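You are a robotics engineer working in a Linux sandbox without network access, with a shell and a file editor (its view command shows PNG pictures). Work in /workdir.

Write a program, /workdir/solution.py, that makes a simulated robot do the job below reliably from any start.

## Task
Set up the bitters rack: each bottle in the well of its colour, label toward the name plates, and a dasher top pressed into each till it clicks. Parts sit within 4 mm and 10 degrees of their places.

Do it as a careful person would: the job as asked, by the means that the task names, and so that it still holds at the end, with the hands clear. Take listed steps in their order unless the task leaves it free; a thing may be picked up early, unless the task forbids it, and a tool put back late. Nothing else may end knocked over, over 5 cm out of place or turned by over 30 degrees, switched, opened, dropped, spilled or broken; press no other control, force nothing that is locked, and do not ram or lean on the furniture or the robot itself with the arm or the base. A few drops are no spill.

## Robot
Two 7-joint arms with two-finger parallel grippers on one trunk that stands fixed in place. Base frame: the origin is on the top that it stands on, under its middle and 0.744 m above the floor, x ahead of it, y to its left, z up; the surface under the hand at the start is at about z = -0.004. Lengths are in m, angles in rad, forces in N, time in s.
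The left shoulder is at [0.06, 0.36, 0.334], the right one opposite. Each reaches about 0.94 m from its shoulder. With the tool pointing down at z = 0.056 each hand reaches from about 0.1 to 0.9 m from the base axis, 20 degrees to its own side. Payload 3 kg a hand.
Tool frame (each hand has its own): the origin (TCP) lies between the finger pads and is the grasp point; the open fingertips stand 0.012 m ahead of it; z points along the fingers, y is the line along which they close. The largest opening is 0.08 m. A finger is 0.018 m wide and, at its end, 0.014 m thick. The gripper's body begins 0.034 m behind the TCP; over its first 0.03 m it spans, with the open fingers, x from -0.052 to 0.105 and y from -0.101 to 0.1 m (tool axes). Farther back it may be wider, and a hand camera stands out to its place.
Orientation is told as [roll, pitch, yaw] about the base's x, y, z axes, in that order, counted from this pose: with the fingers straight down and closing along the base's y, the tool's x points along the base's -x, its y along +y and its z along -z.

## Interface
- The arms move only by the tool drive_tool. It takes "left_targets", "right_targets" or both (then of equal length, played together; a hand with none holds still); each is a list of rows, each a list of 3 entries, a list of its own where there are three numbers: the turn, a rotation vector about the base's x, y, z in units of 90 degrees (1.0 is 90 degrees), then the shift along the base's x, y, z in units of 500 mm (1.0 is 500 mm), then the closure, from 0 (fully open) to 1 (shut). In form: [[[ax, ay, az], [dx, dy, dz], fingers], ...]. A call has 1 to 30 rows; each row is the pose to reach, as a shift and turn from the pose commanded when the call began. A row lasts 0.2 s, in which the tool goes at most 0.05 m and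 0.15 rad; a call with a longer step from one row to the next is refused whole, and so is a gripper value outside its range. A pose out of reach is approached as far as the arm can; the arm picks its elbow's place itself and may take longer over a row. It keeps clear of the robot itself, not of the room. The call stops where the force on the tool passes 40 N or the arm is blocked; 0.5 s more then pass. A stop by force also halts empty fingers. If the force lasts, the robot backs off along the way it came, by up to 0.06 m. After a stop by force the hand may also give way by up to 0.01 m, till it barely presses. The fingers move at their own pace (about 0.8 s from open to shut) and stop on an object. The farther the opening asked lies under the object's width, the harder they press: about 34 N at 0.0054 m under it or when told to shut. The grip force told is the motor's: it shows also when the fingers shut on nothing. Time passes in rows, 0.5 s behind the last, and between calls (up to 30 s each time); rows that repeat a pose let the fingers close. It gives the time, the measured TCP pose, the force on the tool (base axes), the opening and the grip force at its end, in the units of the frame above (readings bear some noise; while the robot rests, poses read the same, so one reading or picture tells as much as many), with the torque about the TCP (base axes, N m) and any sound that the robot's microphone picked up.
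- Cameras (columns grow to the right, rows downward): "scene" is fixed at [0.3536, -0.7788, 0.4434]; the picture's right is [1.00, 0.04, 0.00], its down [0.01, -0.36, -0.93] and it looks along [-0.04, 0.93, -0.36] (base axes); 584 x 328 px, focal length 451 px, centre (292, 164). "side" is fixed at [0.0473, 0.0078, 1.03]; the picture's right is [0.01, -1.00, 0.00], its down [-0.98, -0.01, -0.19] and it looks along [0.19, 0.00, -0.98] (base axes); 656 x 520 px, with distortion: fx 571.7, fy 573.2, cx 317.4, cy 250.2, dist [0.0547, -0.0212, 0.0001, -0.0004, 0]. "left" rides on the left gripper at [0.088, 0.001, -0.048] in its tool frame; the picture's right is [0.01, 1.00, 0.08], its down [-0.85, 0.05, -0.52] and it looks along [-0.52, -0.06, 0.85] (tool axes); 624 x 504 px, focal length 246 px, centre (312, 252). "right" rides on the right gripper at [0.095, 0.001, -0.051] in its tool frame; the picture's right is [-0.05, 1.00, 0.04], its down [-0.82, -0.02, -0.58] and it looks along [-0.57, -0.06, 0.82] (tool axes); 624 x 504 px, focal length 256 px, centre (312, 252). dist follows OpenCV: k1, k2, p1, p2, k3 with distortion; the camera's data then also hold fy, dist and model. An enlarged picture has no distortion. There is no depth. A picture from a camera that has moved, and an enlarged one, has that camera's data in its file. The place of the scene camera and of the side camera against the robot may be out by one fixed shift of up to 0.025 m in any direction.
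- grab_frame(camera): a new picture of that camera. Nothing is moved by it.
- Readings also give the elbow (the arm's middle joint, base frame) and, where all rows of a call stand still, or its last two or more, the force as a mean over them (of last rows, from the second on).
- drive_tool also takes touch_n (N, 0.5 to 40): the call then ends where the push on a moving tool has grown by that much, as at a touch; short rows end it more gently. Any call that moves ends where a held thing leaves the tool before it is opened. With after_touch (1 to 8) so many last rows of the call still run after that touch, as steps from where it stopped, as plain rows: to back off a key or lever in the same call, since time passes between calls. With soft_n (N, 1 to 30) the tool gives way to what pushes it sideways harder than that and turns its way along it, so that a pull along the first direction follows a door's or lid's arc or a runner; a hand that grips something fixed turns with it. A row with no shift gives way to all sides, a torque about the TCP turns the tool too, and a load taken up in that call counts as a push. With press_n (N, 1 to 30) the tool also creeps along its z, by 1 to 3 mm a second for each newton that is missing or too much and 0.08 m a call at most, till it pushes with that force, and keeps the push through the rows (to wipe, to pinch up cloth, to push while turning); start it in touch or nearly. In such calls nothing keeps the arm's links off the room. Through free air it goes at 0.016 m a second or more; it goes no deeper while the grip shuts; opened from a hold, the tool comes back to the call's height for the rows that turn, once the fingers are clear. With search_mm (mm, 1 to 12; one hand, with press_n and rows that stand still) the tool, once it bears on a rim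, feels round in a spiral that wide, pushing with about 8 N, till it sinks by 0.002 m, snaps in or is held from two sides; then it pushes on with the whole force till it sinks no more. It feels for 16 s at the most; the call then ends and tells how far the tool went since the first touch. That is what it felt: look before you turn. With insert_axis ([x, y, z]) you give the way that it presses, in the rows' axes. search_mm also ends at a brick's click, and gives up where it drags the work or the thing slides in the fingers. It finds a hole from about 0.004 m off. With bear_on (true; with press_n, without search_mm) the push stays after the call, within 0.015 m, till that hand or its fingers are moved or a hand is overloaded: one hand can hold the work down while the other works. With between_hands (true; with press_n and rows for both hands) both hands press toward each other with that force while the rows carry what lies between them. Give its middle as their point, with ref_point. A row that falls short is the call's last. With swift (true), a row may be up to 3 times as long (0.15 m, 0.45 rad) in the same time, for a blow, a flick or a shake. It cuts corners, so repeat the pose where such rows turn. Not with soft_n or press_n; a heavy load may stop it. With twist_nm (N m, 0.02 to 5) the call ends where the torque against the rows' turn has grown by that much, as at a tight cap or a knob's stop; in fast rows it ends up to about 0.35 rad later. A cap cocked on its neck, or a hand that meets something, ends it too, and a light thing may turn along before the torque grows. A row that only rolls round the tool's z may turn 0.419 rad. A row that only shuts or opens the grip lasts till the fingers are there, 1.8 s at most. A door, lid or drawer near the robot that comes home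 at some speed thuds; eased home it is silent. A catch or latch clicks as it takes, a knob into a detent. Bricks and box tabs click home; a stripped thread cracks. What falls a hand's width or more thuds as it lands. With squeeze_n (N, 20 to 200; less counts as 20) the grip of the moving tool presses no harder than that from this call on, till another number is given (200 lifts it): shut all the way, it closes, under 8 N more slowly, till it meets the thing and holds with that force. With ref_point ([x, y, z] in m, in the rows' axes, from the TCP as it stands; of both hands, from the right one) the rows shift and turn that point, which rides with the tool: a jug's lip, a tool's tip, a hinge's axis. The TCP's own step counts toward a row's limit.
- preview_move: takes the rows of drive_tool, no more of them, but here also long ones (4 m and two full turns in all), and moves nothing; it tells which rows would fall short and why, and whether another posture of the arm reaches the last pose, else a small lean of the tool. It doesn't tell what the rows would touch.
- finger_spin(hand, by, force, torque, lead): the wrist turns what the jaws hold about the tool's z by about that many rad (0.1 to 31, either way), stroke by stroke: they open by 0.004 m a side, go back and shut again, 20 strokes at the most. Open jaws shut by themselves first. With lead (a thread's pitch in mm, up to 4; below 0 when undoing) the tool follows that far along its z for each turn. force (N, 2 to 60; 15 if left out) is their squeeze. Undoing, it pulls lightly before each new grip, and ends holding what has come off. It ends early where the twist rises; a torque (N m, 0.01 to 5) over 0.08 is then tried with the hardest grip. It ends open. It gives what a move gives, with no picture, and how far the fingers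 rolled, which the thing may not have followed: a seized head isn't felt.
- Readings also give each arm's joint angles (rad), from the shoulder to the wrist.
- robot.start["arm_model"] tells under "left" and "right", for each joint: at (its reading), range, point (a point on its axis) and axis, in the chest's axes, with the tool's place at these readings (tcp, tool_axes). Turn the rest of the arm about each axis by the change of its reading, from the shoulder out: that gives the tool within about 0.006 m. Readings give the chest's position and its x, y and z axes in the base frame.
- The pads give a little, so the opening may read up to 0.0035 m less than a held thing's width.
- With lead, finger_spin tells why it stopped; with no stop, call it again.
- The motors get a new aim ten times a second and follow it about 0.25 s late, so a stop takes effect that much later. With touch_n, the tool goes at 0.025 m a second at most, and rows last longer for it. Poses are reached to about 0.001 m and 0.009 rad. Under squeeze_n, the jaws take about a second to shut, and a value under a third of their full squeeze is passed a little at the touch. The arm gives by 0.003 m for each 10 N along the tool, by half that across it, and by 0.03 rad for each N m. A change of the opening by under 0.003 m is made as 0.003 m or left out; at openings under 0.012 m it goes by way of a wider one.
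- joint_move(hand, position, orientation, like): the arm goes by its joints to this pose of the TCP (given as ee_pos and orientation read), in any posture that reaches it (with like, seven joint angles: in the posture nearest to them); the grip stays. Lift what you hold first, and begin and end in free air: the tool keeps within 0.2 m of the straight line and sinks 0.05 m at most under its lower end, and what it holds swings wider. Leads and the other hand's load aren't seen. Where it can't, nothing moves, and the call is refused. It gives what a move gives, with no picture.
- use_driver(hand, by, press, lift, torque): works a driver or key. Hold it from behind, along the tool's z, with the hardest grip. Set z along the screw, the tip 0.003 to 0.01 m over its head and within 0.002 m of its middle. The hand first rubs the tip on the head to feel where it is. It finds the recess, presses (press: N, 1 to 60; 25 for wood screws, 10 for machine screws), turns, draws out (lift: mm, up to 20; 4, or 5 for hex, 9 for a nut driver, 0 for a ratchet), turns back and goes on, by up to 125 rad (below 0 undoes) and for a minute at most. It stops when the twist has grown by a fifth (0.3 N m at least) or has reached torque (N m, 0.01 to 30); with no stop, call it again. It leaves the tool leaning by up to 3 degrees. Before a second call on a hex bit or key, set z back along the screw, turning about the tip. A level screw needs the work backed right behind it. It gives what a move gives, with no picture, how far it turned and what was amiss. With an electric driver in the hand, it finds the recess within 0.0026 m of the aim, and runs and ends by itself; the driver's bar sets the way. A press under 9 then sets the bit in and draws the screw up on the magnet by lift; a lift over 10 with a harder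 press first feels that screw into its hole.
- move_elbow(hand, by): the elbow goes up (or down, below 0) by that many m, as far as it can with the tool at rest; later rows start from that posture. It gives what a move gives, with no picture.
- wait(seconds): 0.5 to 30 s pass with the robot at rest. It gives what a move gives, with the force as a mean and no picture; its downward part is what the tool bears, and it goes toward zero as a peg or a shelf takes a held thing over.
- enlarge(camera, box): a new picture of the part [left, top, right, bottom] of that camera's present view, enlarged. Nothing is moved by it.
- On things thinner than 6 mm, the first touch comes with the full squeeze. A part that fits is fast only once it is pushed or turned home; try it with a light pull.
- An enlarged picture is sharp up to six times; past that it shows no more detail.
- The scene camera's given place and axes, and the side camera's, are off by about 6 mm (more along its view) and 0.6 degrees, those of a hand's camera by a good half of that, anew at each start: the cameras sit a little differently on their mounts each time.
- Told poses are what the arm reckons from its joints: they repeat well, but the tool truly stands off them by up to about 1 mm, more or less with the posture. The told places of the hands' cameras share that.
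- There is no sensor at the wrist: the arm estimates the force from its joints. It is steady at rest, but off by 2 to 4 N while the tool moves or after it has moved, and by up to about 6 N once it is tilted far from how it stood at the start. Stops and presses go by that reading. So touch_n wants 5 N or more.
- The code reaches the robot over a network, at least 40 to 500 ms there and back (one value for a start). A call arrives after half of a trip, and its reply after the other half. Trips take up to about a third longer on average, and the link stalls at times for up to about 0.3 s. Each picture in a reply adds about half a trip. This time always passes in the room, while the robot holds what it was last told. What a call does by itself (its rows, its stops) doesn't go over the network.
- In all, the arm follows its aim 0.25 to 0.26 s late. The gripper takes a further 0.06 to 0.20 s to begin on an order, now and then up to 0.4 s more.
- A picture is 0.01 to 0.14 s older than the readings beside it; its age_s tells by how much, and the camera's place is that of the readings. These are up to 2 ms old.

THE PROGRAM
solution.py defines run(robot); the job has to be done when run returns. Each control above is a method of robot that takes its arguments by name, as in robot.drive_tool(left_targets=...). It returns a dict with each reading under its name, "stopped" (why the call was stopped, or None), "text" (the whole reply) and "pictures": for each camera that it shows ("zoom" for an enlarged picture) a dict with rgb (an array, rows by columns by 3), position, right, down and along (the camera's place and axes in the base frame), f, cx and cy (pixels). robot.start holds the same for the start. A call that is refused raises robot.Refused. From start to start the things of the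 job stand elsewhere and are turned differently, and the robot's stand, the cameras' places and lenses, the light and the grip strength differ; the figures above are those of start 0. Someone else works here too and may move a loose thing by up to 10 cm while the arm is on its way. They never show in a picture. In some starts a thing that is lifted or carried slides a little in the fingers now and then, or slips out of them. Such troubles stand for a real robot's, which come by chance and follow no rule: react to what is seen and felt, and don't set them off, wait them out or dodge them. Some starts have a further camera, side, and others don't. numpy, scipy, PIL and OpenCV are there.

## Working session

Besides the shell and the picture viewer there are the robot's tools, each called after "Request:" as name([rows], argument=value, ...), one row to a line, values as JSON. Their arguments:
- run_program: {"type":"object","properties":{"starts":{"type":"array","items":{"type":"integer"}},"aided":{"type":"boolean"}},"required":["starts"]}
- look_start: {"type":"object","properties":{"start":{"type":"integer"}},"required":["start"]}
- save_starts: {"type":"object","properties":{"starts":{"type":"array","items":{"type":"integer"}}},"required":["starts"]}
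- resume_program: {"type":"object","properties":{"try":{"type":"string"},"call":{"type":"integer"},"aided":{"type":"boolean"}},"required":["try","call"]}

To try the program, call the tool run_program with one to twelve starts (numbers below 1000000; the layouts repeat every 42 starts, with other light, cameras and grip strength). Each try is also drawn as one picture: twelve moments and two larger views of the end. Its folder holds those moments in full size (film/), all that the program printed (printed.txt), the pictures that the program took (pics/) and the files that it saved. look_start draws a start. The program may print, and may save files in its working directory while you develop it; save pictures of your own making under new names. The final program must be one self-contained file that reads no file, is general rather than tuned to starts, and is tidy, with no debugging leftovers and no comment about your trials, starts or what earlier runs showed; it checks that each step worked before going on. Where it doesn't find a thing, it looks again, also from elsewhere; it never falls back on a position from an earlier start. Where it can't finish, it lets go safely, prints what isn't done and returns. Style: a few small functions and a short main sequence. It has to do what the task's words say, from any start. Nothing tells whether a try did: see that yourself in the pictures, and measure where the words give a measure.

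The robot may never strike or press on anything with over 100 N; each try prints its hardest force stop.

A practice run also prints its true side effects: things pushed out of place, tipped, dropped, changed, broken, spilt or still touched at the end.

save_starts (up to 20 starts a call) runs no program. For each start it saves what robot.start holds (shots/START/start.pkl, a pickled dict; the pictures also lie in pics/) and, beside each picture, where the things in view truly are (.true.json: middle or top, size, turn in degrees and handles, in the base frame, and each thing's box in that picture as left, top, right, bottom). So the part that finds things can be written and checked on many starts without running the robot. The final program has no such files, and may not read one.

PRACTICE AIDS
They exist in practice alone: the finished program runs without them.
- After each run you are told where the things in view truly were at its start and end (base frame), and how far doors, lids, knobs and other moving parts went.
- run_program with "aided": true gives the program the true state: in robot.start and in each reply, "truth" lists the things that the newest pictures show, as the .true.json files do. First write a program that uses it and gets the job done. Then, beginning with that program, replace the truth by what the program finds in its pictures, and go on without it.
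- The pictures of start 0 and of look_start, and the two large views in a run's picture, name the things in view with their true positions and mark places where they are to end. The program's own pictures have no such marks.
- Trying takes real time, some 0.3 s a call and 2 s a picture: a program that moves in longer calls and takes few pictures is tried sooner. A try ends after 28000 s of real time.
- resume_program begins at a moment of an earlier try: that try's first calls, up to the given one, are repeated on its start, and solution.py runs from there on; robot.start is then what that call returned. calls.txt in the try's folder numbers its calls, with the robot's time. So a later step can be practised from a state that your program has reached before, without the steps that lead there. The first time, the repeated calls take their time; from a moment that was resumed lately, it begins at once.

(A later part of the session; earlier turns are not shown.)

```bash
cd /workdir && mkdir -p dev view && cat > dev/truth.py <<'E'
import json,glob,pickle,numpy as np
def truth(s):
    T=[]
    for f in sorted(glob.glob(f'/workdir/shots/{s}/pics/*.true.json')):
        for t in json.load(open(f))['things']:
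            if not any(u['name']==t['name'] and u.get('centre')==t.get('centre') for u in T): T.append(t)
    return T
def start(s): return pickle.load(open(f'/workdir/shots/{s}/start.pkl','rb'))
E
cd dev && python3 -c "
from truth import *
for s in range(60):
    T=truth(s); d=start(s)
    print(s,list(d['pictures']), d['pictures']['scene']['position'], d['pictures']['scene']['f'], d['pictures'].get('side',{}).get('position'), d['left_ee_pos'],d['right_ee_pos'])
    if s<6 or s in(42,43):
      for t in T: print('   ',{k:v for k,v in t.items() if k!='box'})
"
```

```text
0 ['scene', 'right', 'left', 'side'] [ 0.3536 -0.7788  0.4434] 450.6 [0.0473 0.0078 1.03  ] [0.6213, 0.2423, 0.3195] [0.5657, -0.2518, 0.3133]
    {'name': 'bitters rack', 'centre': [0.403, -0.018, 0.015], 'size': [0.349, 0.1, 0.038], 'yaw': -103.0, 'tilt': 0, 'foot_top_z': [-0.004, 0.035]}
    {'name': 'orange bitters bottle', 'centre': [0.324, 0.339, 0.048], 'size': [0.04, 0.04, 0.104], 'yaw': -173.0, 'tilt': 0, 'foot_top_z': [-0.004, 0.1]}
    {'name': 'celery bitters bottle', 'centre': [0.239, -0.256, 0.048], 'size': [0.04, 0.04, 0.104], 'yaw': -32.0, 'tilt': 0, 'foot_top_z': [-0.004, 0.1]}
    {'name': 'cherry bitters bottle', 'centre': [0.1, 0.078, 0.048], 'size': [0.04, 0.04, 0.104], 'yaw': -80.0, 'tilt': 0, 'foot_top_z': [-0.004, 0.1]}
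    {'name': 'lemon bitters bottle', 'centre': [0.377, 0.228, 0.048], 'size': [0.04, 0.04, 0.104], 'yaw': -62.0, 'tilt': 0, 'foot_top_z': [-0.004, 0.1]}
    {'name': 'lavender bitters bottle', 'centre': [0.012, -0.129, 0.048], 'size': [0.04, 0.04, 0.104], 'yaw': 47.0, 'tilt': 0, 'foot_top_z': [-0.004, 0.1]}
    {'name': 'dasher top', 'centre': [0.262, 0.102, 0.007], 'size': [0.022, 0.022, 0.038], 'yaw': 40.0, 'tilt': 91, 'foot_top_z': [-0.004, 0.018]}
    {'name': 'dasher top', 'centre': [0.187, 0.195, 0.007], 'size': [0.022, 0.022, 0.038], 'yaw': 89.0, 'tilt': 91, 'foot_top_z': [-0.004, 0.018]}
    {'name': 'dasher top', 'centre': [0.159, 0.118, 0.007], 'size': [0.022, 0.022, 0.038], 'yaw': -92.0, 'tilt': 91, 'foot_top_z': [-0.004, 0.018]}
    {'name': 'dasher top', 'centre': [0.087, -0.072, 0.007], 'size': [0.022, 0.022, 0.038], 'yaw': -158.0, 'tilt': 91, 'foot_top_z': [-0.006, 0.02]}
    {'name': 'dasher top', 'centre': [0.285, -0.062, 0.007], 'size': [0.022, 0.022, 0.038], 'yaw': 73.0, 'tilt': 91, 'foot_top_z': [-0.004, 0.018]}
    {'name': 'leaflet', 'centre': [0.59, -0.052, 0.134], 'size': [0.437, 0.2, 0.276], 'yaw': -99.0, 'tilt': 0, 'foot_top_z': [-0.004, 0.272]}
1 ['scene', 'right', 'left', 'side'] [ 0.4013 -0.706   0.4418] 425.4 [0.1514 0.0508 1.0526] [0.5864, 0.323, 0.2753] [0.5797, -0.1813, 0.2645]
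    {'name': 'bitters rack', 'centre': [0.387, 0.145, 0.013], 'size': [0.36, 0.103, 0.04], 'yaw': -92.0, 'tilt': 0, 'foot_top_z': [-0.006, 0.033]}
    {'name': 'orange bitters bottle', 'centre': [0.247, 0.42, 0.047], 'size': [0.041, 0.041, 0.107], 'yaw': 148.0, 'tilt': 0, 'foot_top_z': [-0.006, 0.1]}
    {'name': 'celery bitters bottle', 'centre': [0.147, -0.085, 0.047], 'size': [0.041, 0.041, 0.107], 'yaw': 59.0, 'tilt': 0, 'foot_top_z': [-0.006, 0.1]}
    {'name': 'cherry bitters bottle', 'centre': [0.35, 0.431, 0.047], 'size': [0.041, 0.041, 0.107], 'yaw': -162.0, 'tilt': 0, 'foot_top_z': [-0.006, 0.1]}
    {'name': 'lemon bitters bottle', 'centre': [0.483, -0.071, 0.047], 'size': [0.041, 0.041, 0.107], 'yaw': 7.0, 'tilt': 0, 'foot_top_z': [-0.006, 0.1]}
    {'name': 'lavender bitters bottle', 'centre': [0.163, 0.163, 0.047], 'size': [0.041, 0.041, 0.107], 'yaw': -105.0, 'tilt': 0, 'foot_top_z': [-0.006, 0.1]}
    {'name': 'dasher top', 'centre': [0.257, 0.258, 0.005], 'size': [0.023, 0.023, 0.04], 'yaw': 100.0, 'tilt': 91, 'foot_top_z': [-0.007, 0.017]}
    {'name': 'dasher top', 'centre': [0.167, 0.106, 0.005], 'size': [0.023, 0.023, 0.04], 'yaw': 113.0, 'tilt': 91, 'foot_top_z': [-0.007, 0.017]}
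    {'name': 'dasher top', 'centre': [0.269, -0.094, 0.005], 'size': [0.023, 0.023, 0.04], 'yaw': 37.0, 'tilt': 91, 'foot_top_z': [-0.007, 0.017]}
    {'name': 'dasher top', 'centre': [0.495, 0.22, 0.005], 'size': [0.023, 0.023, 0.04], 'yaw': 94.0, 'tilt': 91, 'foot_top_z': [-0.009, 0.018]}
    {'name': 'dasher top', 'centre': [0.415, -0.185, 0.005], 'size': [0.023, 0.023, 0.04], 'yaw': -45.0, 'tilt': 91, 'foot_top_z': [-0.007, 0.017]}
    {'name': 'leaflet', 'centre': [0.659, 0.179, 0.123], 'size': [0.411, 0.188, 0.26], 'yaw': -79.0, 'tilt': 0, 'foot_top_z': [-0.006, 0.253]}
2 ['scene', 'right', 'left', 'side'] [ 0.387  -0.9051  0.3032] 450.6 [ 0.1066 -0.0546  1.0304] [0.6396, 0.2136, 0.2696] [0.643, -0.2574, 0.2703]
    {'name': 'bitters rack', 'centre': [0.478, 0.056, 0.009], 'size': [0.339, 0.097, 0.037], 'yaw': 103.0, 'tilt': 0, 'foot_top_z': [-0.009, 0.028]}
    {'name': 'orange bitters bottle', 'centre': [0.055, 0.228, 0.041], 'size': [0.039, 0.039, 0.1], 'yaw': 11.0, 'tilt': 0, 'foot_top_z': [-0.009, 0.091]}
    {'name': 'celery bitters bottle', 'centre': [0.302, 0.161, 0.041], 'size': [0.039, 0.039, 0.1], 'yaw': -135.0, 'tilt': 0, 'foot_top_z': [-0.009, 0.091]}
    {'name': 'cherry bitters bottle', 'centre': [0.283, -0.319, 0.041], 'size': [0.039, 0.039, 0.1], 'yaw': 115.0, 'tilt': 0, 'foot_top_z': [-0.009, 0.091]}
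    {'name': 'lemon bitters bottle', 'centre': [0.188, 0.288, 0.041], 'size': [0.039, 0.039, 0.1], 'yaw': -65.0, 'tilt': 0, 'foot_top_z': [-0.009, 0.091]}
    {'name': 'lavender bitters bottle', 'centre': [0.402, -0.205, 0.041], 'size': [0.039, 0.039, 0.1], 'yaw': 86.0, 'tilt': 0, 'foot_top_z': [-0.009, 0.091]}
    {'name': 'dasher top', 'centre': [0.434, -0.126, 0.001], 'size': [0.021, 0.021, 0.037], 'yaw': -47.0, 'tilt': 91, 'foot_top_z': [-0.01, 0.012]}
    {'name': 'dasher top', 'centre': [0.209, -0.161, 0.001], 'size': [0.021, 0.021, 0.037], 'yaw': 177.0, 'tilt': 91, 'foot_top_z': [-0.01, 0.012]}
    {'name': 'dasher top', 'centre': [0.396, -0.375, 0.001], 'size': [0.021, 0.021, 0.037], 'yaw': 11.0, 'tilt': 91, 'foot_top_z': [-0.01, 0.012]}
    {'name': 'dasher top', 'centre': [0.332, 0.036, 0.001], 'size': [0.021, 0.021, 0.037], 'yaw': 11.0, 'tilt': 91, 'foot_top_z': [-0.012, 0.014]}
    {'name': 'dasher top', 'centre': [0.471, -0.204, 0.001], 'size': [0.021, 0.021, 0.037], 'yaw': 171.0, 'tilt': 91, 'foot_top_z': [-0.01, 0.012]}
    {'name': 'leaflet', 'centre': [0.681, 0.002, 0.124], 'size': [0.422, 0.194, 0.267], 'yaw': -77.0, 'tilt': 0, 'foot_top_z': [-0.009, 0.257]}
3 ['scene', 'right', 'left', 'side'] [ 0.2146 -0.7331  0.4322] 436.3 [-0.0199  0.2206  0.9962] [0.4687, 0.386, 0.3406] [0.5204, 0.0037, 0.289]
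    {'name': 'bitters rack', 'centre': [0.411, 0.093, 0.015], 'size': [0.348, 0.1, 0.038], 'yaw': -105.0, 'tilt': 0, 'foot_top_z': [-0.004, 0.034]}
    {'name': 'orange bitters bottle', 'centre': [0.318, -0.179, 0.047], 'size': [0.04, 0.04, 0.103], 'yaw': 53.0, 'tilt': 0, 'foot_top_z': [-0.004, 0.099]}
    {'name': 'celery bitters bottle', 'centre': [0.477, 0.307, 0.047], 'size': [0.04, 0.04, 0.103], 'yaw': 9.0, 'tilt': 0, 'foot_top_z': [-0.004, 0.099]}
    {'name': 'cherry bitters bottle', 'centre': [0.138, -0.063, 0.047], 'size': [0.04, 0.04, 0.103], 'yaw': 122.0, 'tilt': 0, 'foot_top_z': [-0.004, 0.099]}
    {'name': 'lemon bitters bottle', 'centre': [0.289, 0.27, 0.047], 'size': [0.04, 0.04, 0.103], 'yaw': 88.0, 'tilt': 0, 'foot_top_z': [-0.004, 0.099]}
    {'name': 'lavender bitters bottle', 'centre': [0.193, 0.351, 0.047], 'size': [0.04, 0.04, 0.103], 'yaw': -8.0, 'tilt': 0, 'foot_top_z': [-0.004, 0.099]}
    {'name': 'dasher top', 'centre': [0.179, 0.012, 0.007], 'size': [0.022, 0.022, 0.038], 'yaw': -8.0, 'tilt': 91, 'foot_top_z': [-0.005, 0.018]}
    {'name': 'dasher top', 'centre': [0.398, -0.164, 0.007], 'size': [0.022, 0.022, 0.038], 'yaw': -84.0, 'tilt': 91, 'foot_top_z': [-0.005, 0.018]}
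    {'name': 'dasher top', 'centre': [0.155, -0.18, 0.007], 'size': [0.022, 0.022, 0.038], 'yaw': -94.0, 'tilt': 91, 'foot_top_z': [-0.005, 0.018]}
    {'name': 'dasher top', 'centre': [0.499, -0.052, 0.006], 'size': [0.022, 0.022, 0.038], 'yaw': -43.0, 'tilt': 91, 'foot_top_z': [-0.007, 0.019]}
    {'name': 'dasher top', 'centre': [0.244, 0.147, 0.007], 'size': [0.022, 0.022, 0.038], 'yaw': 180.0, 'tilt': 91, 'foot_top_z': [-0.005, 0.018]}
    {'name': 'leaflet', 'centre': [0.657, -0.082, 0.133], 'size': [0.435, 0.199, 0.275], 'yaw': -94.0, 'tilt': 0, 'foot_top_z': [-0.004, 0.27]}
    {'name': 'dasher block', 'centre': [0.271, 0.011, 0.004], 'size': [0.21, 0.042, 0.016], 'yaw': -100.0, 'tilt': 0, 'foot_top_z': [-0.004, 0.012]}
4 ['scene', 'right', 'left', 'side'] [-0.4222  0.385   0.5411] 450.6 [-0.0377 -0.0526  1.0571] [0.5522, 0.2057, 0.3436] [0.6945, -0.3603, 0.2406]
    {'name': 'bitters rack', 'centre': [0.4, -0.063, 0.013], 'size': [0.339, 0.097, 0.037], 'yaw': -66.0, 'tilt': 0, 'foot_top_z': [-0.005, 0.032]}
    {'name': 'orange bitters bottle', 'centre': [0.136, -0.211, 0.045], 'size': [0.039, 0.039, 0.101], 'yaw': -39.0, 'tilt': 0, 'foot_top_z': [-0.005, 0.095]}
    {'name': 'celery bitters bottle', 'centre': [0.125, 0.254, 0.045], 'size': [0.039, 0.039, 0.101], 'yaw': 110.0, 'tilt': 0, 'foot_top_z': [-0.005, 0.095]}
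    {'name': 'cherry bitters bottle', 'centre': [0.492, -0.354, 0.045], 'size': [0.039, 0.039, 0.101], 'yaw': 35.0, 'tilt': 0, 'foot_top_z': [-0.005, 0.095]}
    {'name': 'lemon bitters bottle', 'centre': [0.166, -0.037, 0.045], 'size': [0.039, 0.039, 0.101], 'yaw': -35.0, 'tilt': 0, 'foot_top_z': [-0.005, 0.095]}
    {'name': 'lavender bitters bottle', 'centre': [0.125, 0.108, 0.045], 'size': [0.039, 0.039, 0.101], 'yaw': 35.0, 'tilt': 0, 'foot_top_z': [-0.005, 0.095]}
    {'name': 'dasher top', 'centre': [0.237, 0.131, 0.005], 'size': [0.021, 0.021, 0.037], 'yaw': 84.0, 'tilt': 91, 'foot_top_z': [-0.006, 0.016]}
    {'name': 'dasher top', 'centre': [0.407, -0.26, 0.005], 'size': [0.021, 0.021, 0.037], 'yaw': 126.0, 'tilt': 91, 'foot_top_z': [-0.006, 0.016]}
    {'name': 'dasher top', 'centre': [0.454, -0.447, 0.005], 'size': [0.021, 0.021, 0.037], 'yaw': 81.0, 'tilt': 91, 'foot_top_z': [-0.006, 0.016]}
    {'name': 'dasher top', 'centre': [0.264, -0.289, 0.005], 'size': [0.021, 0.021, 0.037], 'yaw': -112.0, 'tilt': 91, 'foot_top_z': [-0.007, 0.018]}
    {'name': 'dasher top', 'centre': [0.251, -0.054, 0.005], 'size': [0.021, 0.021, 0.037], 'yaw': 7.0, 'tilt': 91, 'foot_top_z': [-0.006, 0.016]}
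    {'name': 'leaflet', 'centre': [0.598, -0.003, 0.122], 'size': [0.405, 0.185, 0.256], 'yaw': -77.0, 'tilt': 0, 'foot_top_z': [-0.005, 0.25]}
5 ['scene', 'right', 'left', 'side'] [ 0.2933 -0.8161  0.4961] 367.3 [ 0.0912 -0.1359  1.0071] [0.6131, 0.1165, 0.2683] [0.4965, -0.2667, 0.3122]
    {'name': 'bitters rack', 'centre': [0.393, -0.133, 0.015], 'size': [0.35, 0.1, 0.038], 'yaw': 79.0, 'tilt': 0, 'foot_top_z': [-0.004, 0.034]}
    {'name': 'orange bitters bottle', 'centre': [0.095, -0.107, 0.047], 'size': [0.04, 0.04, 0.104], 'yaw': -28.0, 'tilt': 0, 'foot_top_z': [-0.004, 0.099]}
    {'name': 'celery bitters bottle', 'centre': [0.389, 0.309, 0.047], 'size': [0.04, 0.04, 0.104], 'yaw': 113.0, 'tilt': 0, 'foot_top_z': [-0.004, 0.099]}
    {'name': 'cherry bitters bottle', 'centre': [0.282, 0.174, 0.047], 'size': [0.04, 0.04, 0.104], 'yaw': -110.0, 'tilt': 0, 'foot_top_z': [-0.004, 0.099]}
    {'name': 'lemon bitters bottle', 'centre': [0.185, -0.258, 0.047], 'size': [0.04, 0.04, 0.104], 'yaw': -148.0, 'tilt': 0, 'foot_top_z': [-0.004, 0.099]}
    {'name': 'lavender bitters bottle', 'centre': [0.19, 0.06, 0.047], 'size': [0.04, 0.04, 0.104], 'yaw': 105.0, 'tilt': 0, 'foot_top_z': [-0.004, 0.099]}
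    {'name': 'dasher top', 'centre': [0.503, 0.072, 0.006], 'size': [0.022, 0.022, 0.038], 'yaw': 145.0, 'tilt': 91, 'foot_top_z': [-0.005, 0.018]}
    {'name': 'dasher top', 'centre': [0.413, 0.157, 0.006], 'size': [0.022, 0.022, 0.038], 'yaw': -82.0, 'tilt': 91, 'foot_top_z': [-0.005, 0.018]}
    {'name': 'dasher top', 'centre': [0.286, 0.023, 0.006], 'size': [0.022, 0.022, 0.038], 'yaw': -180.0, 'tilt': 91, 'foot_top_z': [-0.005, 0.018]}
    {'name': 'dasher top', 'centre': [0.354, -0.394, 0.006], 'size': [0.022, 0.022, 0.038], 'yaw': -84.0, 'tilt': 91, 'foot_top_z': [-0.007, 0.019]}
    {'name': 'dasher top', 'centre': [0.272, -0.178, 0.006], 'size': [0.022, 0.022, 0.038], 'yaw': 37.0, 'tilt': 91, 'foot_top_z': [-0.005, 0.018]}
    {'name': 'leaflet', 'centre': [0.605, -0.177, 0.138], 'size': [0.452, 0.207, 0.285], 'yaw': -105.0, 'tilt': 0, 'foot_top_z': [-0.004, 0.281]}
    {'name': 'dasher block', 'centre': [0.221, -0.108, 0.004], 'size': [0.212, 0.042, 0.016], 'yaw': -103.0, 'tilt': 180, 'foot_top_z': [-0.004, 0.012]}
6 ['scene', 'right', 'left', 'side'] [ 0.9498 -1.0338  0.4271] 450.6 [ 0.2878 -0.6765  0.815 ] [0.5005, 0.376, 0.3074] [0.5808, -0.0748, 0.3439]
7 ['scene', 'right', 'left', 'side'] [ 0.5194 -0.6727  0.4811] 383.3 [ 0.0326 -0.0429  1.0124] [0.4694, 0.4802, 0.3387] [0.6023, 0.0261, 0.2996]
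8 ['scene', 'right', 'left', 'side'] [ 0.1492 -1.1084  0.6073] 450.6 [-1.0368  1.6855  0.9043] [0.4357, 0.4701, 0.357] [0.4822, 0.052, 0.2639]
9 ['scene', 'right', 'left', 'side'] [0.8441 0.7152 0.4272] 450.6 [0.056  0.0452 1.0054] [0.4866, 0.4635, 0.3444] [0.5189, -0.002, 0.3254]
10 ['scene', 'right', 'left', 'side'] [0.6463 0.5565 0.4656] 390.6 [ 0.0926 -0.0972  0.9551] [0.6257, -0.0107, 0.3523] [0.4801, -0.4699, 0.2961]
11 ['scene', 'right', 'left', 'side'] [ 0.3111 -0.7712  0.529 ] 392.0 [-0.0642  0.083   0.9919] [0.5358, 0.3287, 0.259] [0.4784, -0.0798, 0.2563]
12 ['scene', 'right', 'left', 'side'] [ 0.6303 -0.6407  0.5306] 450.6 [ 5.0000e-04 -1.7300e-02  1.0027e+00] [0.5363, 0.3064, 0.2529] [0.5303, -0.0696, 0.3404]
13 ['scene', 'right', 'left', 'side'] [ 0.1974 -0.9249  0.4803] 407.7 [-0.0112  0.1005  1.0643] [0.5467, 0.1904, 0.3566] [0.4423, -0.2837, 0.3366]
14 ['scene', 'right', 'left', 'side'] [-0.9824 -0.5729  0.7733] 450.6 [0.1132 0.0906 0.9943] [0.4373, 0.4642, 0.3558] [0.6855, -0.0551, 0.2647]
15 ['scene', 'right', 'left', 'side'] [ 0.252  -0.7856  0.4096] 421.8 [ 0.1698 -0.0303  1.0021] [0.4879, 0.2318, 0.2754] [0.502, -0.2189, 0.2722]
16 ['scene', 'right', 'left', 'side'] [ 0.3297 -0.6858  0.4272] 406.6 [0.0536 0.0206 1.0352] [0.4867, 0.3855, 0.3201] [0.5882, -0.1448, 0.2797]
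17 ['scene', 'right', 'left', 'side'] [ 0.0347 -1.0637  0.3211] 450.6 [ 0.0648 -0.1125  1.0759] [0.5922, 0.0497, 0.2985] [0.4871, -0.4495, 0.3095]
18 ['scene', 'right', 'left', 'side'] [ 0.267  -0.7443  0.3752] 419.8 [0.2021 0.098  1.0241] [0.5175, 0.3362, 0.3168] [0.5511, -0.1804, 0.25]
19 ['scene', 'right', 'left', 'side'] [ 0.4125 -0.7341  0.3287] 450.6 [0.0149 0.0452 1.0247] [0.5697, 0.3658, 0.2457] [0.5235, -0.125, 0.3014]
20 ['scene', 'right', 'left', 'side'] [0.5821 0.6568 0.4884] 450.6 [-0.0174  0.1491  0.986 ] [0.5135, 0.169, 0.3009] [0.482, -0.3525, 0.3272]
21 ['scene', 'right', 'left', 'side'] [ 0.1466 -0.9055  0.371 ] 450.6 [ 0.0433 -0.0471  1.0363] [0.5785, 0.1676, 0.3061] [0.4472, -0.312, 0.2418]
22 ['scene', 'right', 'left', 'side'] [ 0.4834 -1.2285  0.6476] 450.6 [ 0.0015 -0.0453  1.3604] [0.622, -0.0015, 0.2817] [0.6943, -0.3598, 0.2809]
23 ['scene', 'right', 'left', 'side'] [ 0.4079 -0.8077  0.362 ] 415.5 [0.079  0.1089 1.0073] [0.5232, 0.3084, 0.3237] [0.6873, -0.072, 0.307]
24 ['scene', 'right', 'left', 'side'] [ 0.3162 -1.0139  0.4375] 440.1 [0.0208 0.0655 0.9828] [0.5192, -0.0671, 0.32] [0.4331, -0.5133, 0.3293]
25 ['scene', 'right', 'left', 'side'] [-0.708  -0.4168  0.6253] 450.6 [ 0.2156 -0.1951  1.3851] [0.4962, 0.2595, 0.2472] [0.6577, -0.225, 0.247]
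26 ['scene', 'right', 'left', 'side'] [ 0.5522 -0.8498  0.4745] 450.6 [-0.0463  0.1666  1.0146] [0.5561, 0.2325, 0.2583] [0.5539, -0.2111, 0.2764]
27 ['scene', 'right', 'left', 'side'] [ 0.6622 -0.6909  0.3772] 444.3 [ 0.1388 -0.071   1.0447] [0.5828, 0.2401, 0.2899] [0.5857, -0.1948, 0.2911]
28 ['scene', 'right', 'left', 'side'] [ 0.3368 -1.2937  0.3576] 450.6 [ 0.1014 -0.0827  1.0398] [0.5977, 0.1371, 0.2851] [0.5687, -0.2941, 0.3452]
29 ['scene', 'right', 'left', 'side'] [ 0.163  -0.8781  0.3931] 450.6 [ 0.0634 -0.1508  0.9838] [0.6371, 0.1556, 0.2916] [0.5234, -0.2872, 0.3323]
30 ['scene', 'right', 'left', 'side'] [ 0.226  -1.0493  0.3732] 414.4 [-0.0546 -0.0215  1.0131] [0.5102, -0.0781, 0.3022] [0.3664, -0.4655, 0.269]
31 ['scene', 'right', 'left', 'side'] [ 0.4886 -0.7614  0.325 ] 450.6 [0.0719 0.0892 0.9525] [0.5996, 0.3269, 0.2951] [0.6429, -0.1645, 0.2932]
32 ['scene', 'right', 'left', 'side'] [ 0.2796 -0.7875  0.4955] 450.6 [-0.0897 -0.0233  1.042 ] [0.4958, 0.205, 0.2726] [0.5959, -0.276, 0.2679]
33 ['scene', 'right', 'left', 'side'] [ 0.3053 -0.7704  0.4543] 414.8 [0.2119 0.0301 1.0294] [0.5512, 0.2062, 0.277] [0.6399, -0.2214, 0.3342]
34 ['scene', 'right', 'left', 'side'] [ 0.3914 -0.8827  0.5373] 443.8 [-0.0563 -0.0356  1.0474] [0.5521, 0.3835, 0.2869] [0.66, -0.2059, 0.3268]
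35 ['scene', 'right', 'left', 'side'] [ 0.1562 -0.8159  0.4306] 450.6 [ 0.0529 -0.1355  1.0016] [0.672, 0.1314, 0.2958] [0.5349, -0.3722, 0.3419]
36 ['scene', 'right', 'left', 'side'] [ 0.6499 -0.5034  0.4622] 450.6 [-0.0188  0.1312  0.9969] [0.3797, 0.4301, 0.2676] [0.5085, 0.0939, 0.279]
37 ['scene', 'right', 'left', 'side'] [ 0.4573 -1.0621  0.5448] 450.6 [0.0872 0.198  1.0217] [0.5517, 0.3376, 0.3369] [0.6522, -0.0968, 0.3152]
38 ['scene', 'right', 'left', 'side'] [ 0.6076 -0.7558  0.3774] 450.6 [-0.03    0.0183  1.072 ] [0.4996, 0.4814, 0.299] [0.6128, -0.1072, 0.2867]
39 ['scene', 'right', 'left', 'side'] [ 0.6046 -0.664   0.4264] 445.3 [0.1019 0.1889 0.9817] [0.5008, 0.3702, 0.3115] [0.5127, -0.1147, 0.3484]
40 ['scene', 'right', 'left', 'side'] [ 0.289  -0.9376  0.3277] 450.6 [ 0.0879 -0.0137  1.0722] [0.5316, 0.006, 0.301] [0.5004, -0.3582, 0.2837]
41 ['scene', 'right', 'left', 'side'] [ 0.281  -0.9602  0.4151] 446.5 [ 0.1227 -0.1718  1.0461] [0.5161, -0.0078, 0.3396] [0.4395, -0.5124, 0.3182]
42 ['scene', 'right', 'left', 'side'] [ 0.329  -0.7242  0.4197] 450.6 [0.0273 0.0335 0.9703] [0.5314, 0.2902, 0.2826] [0.5486, -0.164, 0.2468]
    {'name': 'bitters rack', 'centre': [0.403, -0.018, 0.015], 'size': [0.349, 0.1, 0.038], 'yaw': -103.0, 'tilt': 0, 'foot_top_z': [-0.004, 0.035]}
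    {'name': 'orange bitters bottle', 'centre': [0.324, 0.339, 0.048], 'size': [0.04, 0.04, 0.104], 'yaw': -173.0, 'tilt': 0, 'foot_top_z': [-0.004, 0.1]}
    {'name': 'celery bitters bottle', 'centre': [0.239, -0.256, 0.048], 'size': [0.04, 0.04, 0.104], 'yaw': -32.0, 'tilt': 0, 'foot_top_z': [-0.004, 0.1]}
    {'name': 'cherry bitters bottle', 'centre': [0.1, 0.078, 0.048], 'size': [0.04, 0.04, 0.104], 'yaw': -80.0, 'tilt': 0, 'foot_top_z': [-0.004, 0.1]}
    {'name': 'lemon bitters bottle', 'centre': [0.377, 0.228, 0.048], 'size': [0.04, 0.04, 0.104], 'yaw': -62.0, 'tilt': 0, 'foot_top_z': [-0.004, 0.1]}
    {'name': 'lavender bitters bottle', 'centre': [0.012, -0.129, 0.048], 'size': [0.04, 0.04, 0.104], 'yaw': 47.0, 'tilt': 0, 'foot_top_z': [-0.004, 0.1]}
    {'name': 'dasher top', 'centre': [0.262, 0.102, 0.007], 'size': [0.022, 0.022, 0.038], 'yaw': 40.0, 'tilt': 91, 'foot_top_z': [-0.004, 0.018]}
    {'name': 'dasher top', 'centre': [0.187, 0.195, 0.007], 'size': [0.022, 0.022, 0.038], 'yaw': 89.0, 'tilt': 91, 'foot_top_z': [-0.004, 0.018]}
    {'name': 'dasher top', 'centre': [0.159, 0.118, 0.007], 'size': [0.022, 0.022, 0.038], 'yaw': -92.0, 'tilt': 91, 'foot_top_z': [-0.004, 0.018]}
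    {'name': 'dasher top', 'centre': [0.087, -0.072, 0.007], 'size': [0.022, 0.022, 0.038], 'yaw': -158.0, 'tilt': 91, 'foot_top_z': [-0.006, 0.02]}
    {'name': 'dasher top', 'centre': [0.285, -0.062, 0.007], 'size': [0.022, 0.022, 0.038], 'yaw': 73.0, 'tilt': 91, 'foot_top_z': [-0.004, 0.018]}
    {'name': 'leaflet', 'centre': [0.59, -0.052, 0.134], 'size': [0.437, 0.2, 0.276], 'yaw': -99.0, 'tilt': 0, 'foot_top_z': [-0.004, 0.272]}
    {'name': 'dasher block', 'centre': [0.204, -0.042, 0.004], 'size': [0.211, 0.042, 0.016], 'yaw': -93.0, 'tilt': 0, 'foot_top_z': [-0.004, 0.012]}
43 ['scene', 'right', 'left', 'side'] [ 0.5324 -1.0107  0.5782] 450.6 [0.0408 0.0145 1.0363] [0.4872, 0.2116, 0.3533] [0.5618, -0.195, 0.2767]
    {'name': 'bitters rack', 'centre': [0.387, 0.145, 0.013], 'size': [0.36, 0.103, 0.04], 'yaw': -92.0, 'tilt': 0, 'foot_top_z': [-0.006, 0.033]}
    {'name': 'orange bitters bottle', 'centre': [0.247, 0.42, 0.047], 'size': [0.041, 0.041, 0.107], 'yaw': 148.0, 'tilt': 0, 'foot_top_z': [-0.006, 0.1]}
    {'name': 'celery bitters bottle', 'centre': [0.147, -0.085, 0.047], 'size': [0.041, 0.041, 0.107], 'yaw': 59.0, 'tilt': 0, 'foot_top_z': [-0.006, 0.1]}
    {'name': 'cherry bitters bottle', 'centre': [0.35, 0.431, 0.047], 'size': [0.041, 0.041, 0.107], 'yaw': -162.0, 'tilt': 0, 'foot_top_z': [-0.006, 0.1]}
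    {'name': 'lemon bitters bottle', 'centre': [0.483, -0.071, 0.047], 'size': [0.041, 0.041, 0.107], 'yaw': 7.0, 'tilt': 0, 'foot_top_z': [-0.006, 0.1]}
    {'name': 'lavender bitters bottle', 'centre': [0.163, 0.163, 0.047], 'size': [0.041, 0.041, 0.107], 'yaw': -105.0, 'tilt': 0, 'foot_top_z': [-0.006, 0.1]}
    {'name': 'dasher top', 'centre': [0.257, 0.258, 0.005], 'size': [0.023, 0.023, 0.04], 'yaw': 100.0, 'tilt': 91, 'foot_top_z': [-0.007, 0.017]}
    {'name': 'dasher top', 'centre': [0.167, 0.106, 0.005], 'size': [0.023, 0.023, 0.04], 'yaw': 113.0, 'tilt': 91, 'foot_top_z': [-0.007, 0.017]}
    {'name': 'dasher top', 'centre': [0.269, -0.094, 0.005], 'size': [0.023, 0.023, 0.04], 'yaw': 37.0, 'tilt': 91, 'foot_top_z': [-0.007, 0.017]}
    {'name': 'dasher top', 'centre': [0.495, 0.22, 0.005], 'size': [0.023, 0.023, 0.04], 'yaw': 94.0, 'tilt': 91, 'foot_top_z': [-0.009, 0.018]}
    {'name': 'dasher top', 'centre': [0.415, -0.185, 0.005], 'size': [0.023, 0.023, 0.04], 'yaw': -45.0, 'tilt': 91, 'foot_top_z': [-0.007, 0.017]}
    {'name': 'leaflet', 'centre': [0.659, 0.179, 0.123], 'size': [0.411, 0.188, 0.26], 'yaw': -79.0, 'tilt': 0, 'foot_top_z': [-0.006, 0.253]}
    {'name': 'dasher block', 'centre': [0.277, 0.084, 0.002], 'size': [0.217, 0.043, 0.017], 'yaw': -86.0, 'tilt': 0, 'foot_top_z': [-0.006, 0.01]}
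44 ['scene', 'right', 'left', 'side'] [ 0.7089 -0.7693  0.4246] 423.6 [0.0973 0.0507 1.0093] [0.5401, 0.2459, 0.2616] [0.4987, -0.1962, 0.2867]
45 ['scene', 'right', 'left', 'side'] [ 0.5549 -0.7158  0.3355] 427.8 [0.0873 0.0331 1.0202] [0.4241, 0.3186, 0.3473] [0.5704, -0.0116, 0.2945]
46 ['scene', 'right', 'left', 'side'] [ 0.1259 -1.005   0.3532] 450.6 [-0.0564 -0.0284  1.0482] [0.5351, 0.1098, 0.3303] [0.6945, -0.3602, 0.2406]
47 ['scene', 'right', 'left', 'side'] [ 0.2005 -0.8547  0.3495] 412.7 [-0.047   0.0132  0.9741] [0.5983, 0.1303, 0.2554] [0.4374, -0.2104, 0.2565]
48 ['scene', 'right', 'left', 'side'] [ 0.218  -0.9409  0.3273] 450.6 [0.0499 0.1138 1.0893] [0.5263, 0.4176, 0.2629] [0.5297, -0.0569, 0.289]
49 ['scene', 'right', 'left', 'side'] [ 0.4052 -0.6882  0.4877] 386.0 [ 0.0608 -0.0829  0.9973] [0.4845, 0.4656, 0.2622] [0.5941, -0.0406, 0.2707]
50 ['scene', 'right', 'left', 'side'] [-0.4043 -0.4796  0.4725] 450.6 [-0.024   0.2128  1.0719] [0.4141, 0.4981, 0.3568] [0.4841, 0.0342, 0.2979]
51 ['scene', 'right', 'left', 'side'] [-0.6915 -0.471   0.5878] 450.6 [0.0482 0.0691 0.9935] [0.5247, 0.4192, 0.2907] [0.516, -0.0068, 0.2852]
52 ['scene', 'right', 'left', 'side'] [0.7131 0.5588 0.339 ] 404.5 [ 0.1068 -0.0531  0.9811] [0.574, -0.0168, 0.3071] [0.4576, -0.4916, 0.3168]
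53 ['scene', 'right', 'left', 'side'] [ 0.3863 -0.7653  0.4921] 387.2 [0.0473 0.0382 0.9973] [0.5245, 0.3254, 0.2416] [0.5563, -0.12, 0.2612]
54 ['scene', 'right', 'left', 'side'] [ 0.6451 -0.7223  0.371 ] 450.6 [ 0.0973 -0.0445  1.0351] [0.5291, 0.4142, 0.2598] [0.6865, -0.1047, 0.351]
55 ['scene', 'right', 'left', 'side'] [ 0.4001 -0.9121  0.4245] 417.2 [0.1089 0.1669 1.0305] [0.5872, 0.2466, 0.2704] [0.5935, -0.2796, 0.322]
56 ['scene', 'right', 'left', 'side'] [-0.6308 -0.5666  0.5668] 450.6 [0.0906 0.1908 1.0007] [0.5157, 0.4305, 0.265] [0.4845, 0.0255, 0.3038]
57 ['scene', 'right', 'left', 'side'] [ 0.2112 -0.7763  0.4285] 416.3 [ 0.016  -0.0248  0.9609] [0.4935, 0.2425, 0.3157] [0.4723, -0.2221, 0.2851]
58 ['scene', 'right', 'left', 'side'] [ 0.2102 -0.6891  0.3924] 424.6 [ 0.0163 -0.2851  0.8971] [0.482, 0.3043, 0.2898] [0.5928, -0.1516, 0.2617]
59 ['scene', 'right', 'left', 'side'] [ 0.1957 -1.0953  0.3306] 450.6 [ 0.1471 -0.0839  1.0791] [0.5211, 0.0256, 0.2573] [0.5133, -0.4328, 0.2529]
```

```bash
cd /workdir/dev && cat > sheet.py <<'E'
from truth import *
import cv2,sys
def sheet(ims,cols,w,h,labels=None):
    out=[]
    for i,im in enumerate(ims):
        a=cv2.resize(im,(w,h),interpolation=cv2.INTER_AREA if im.shape[1]>w else cv2.INTER_CUBIC).copy()
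        if labels: cv2.putText(a,str(labels[i]),(4,16),0,0.55,(255,255,0),2)
        out.append(a)
    while len(out)%cols: out.append(np.zeros_like(out[0]))
    return np.vstack([np.hstack(out[i:i+cols]) for i in range(0,len(out),cols)])
def save(n,im): cv2.imwrite('/workdir/view/'+n,im[...,::-1])
if __name__=='__main__':
    for k in range(4):
        ss=list(range(k*12,min(k*12+12,42)))
        save(f'side{k}.jpg',sheet([start(s)['pictures']['side']['rgb'] for s in ss],4,492,390,ss))
E
python3 sheet.py
```

```text
(no output)
```

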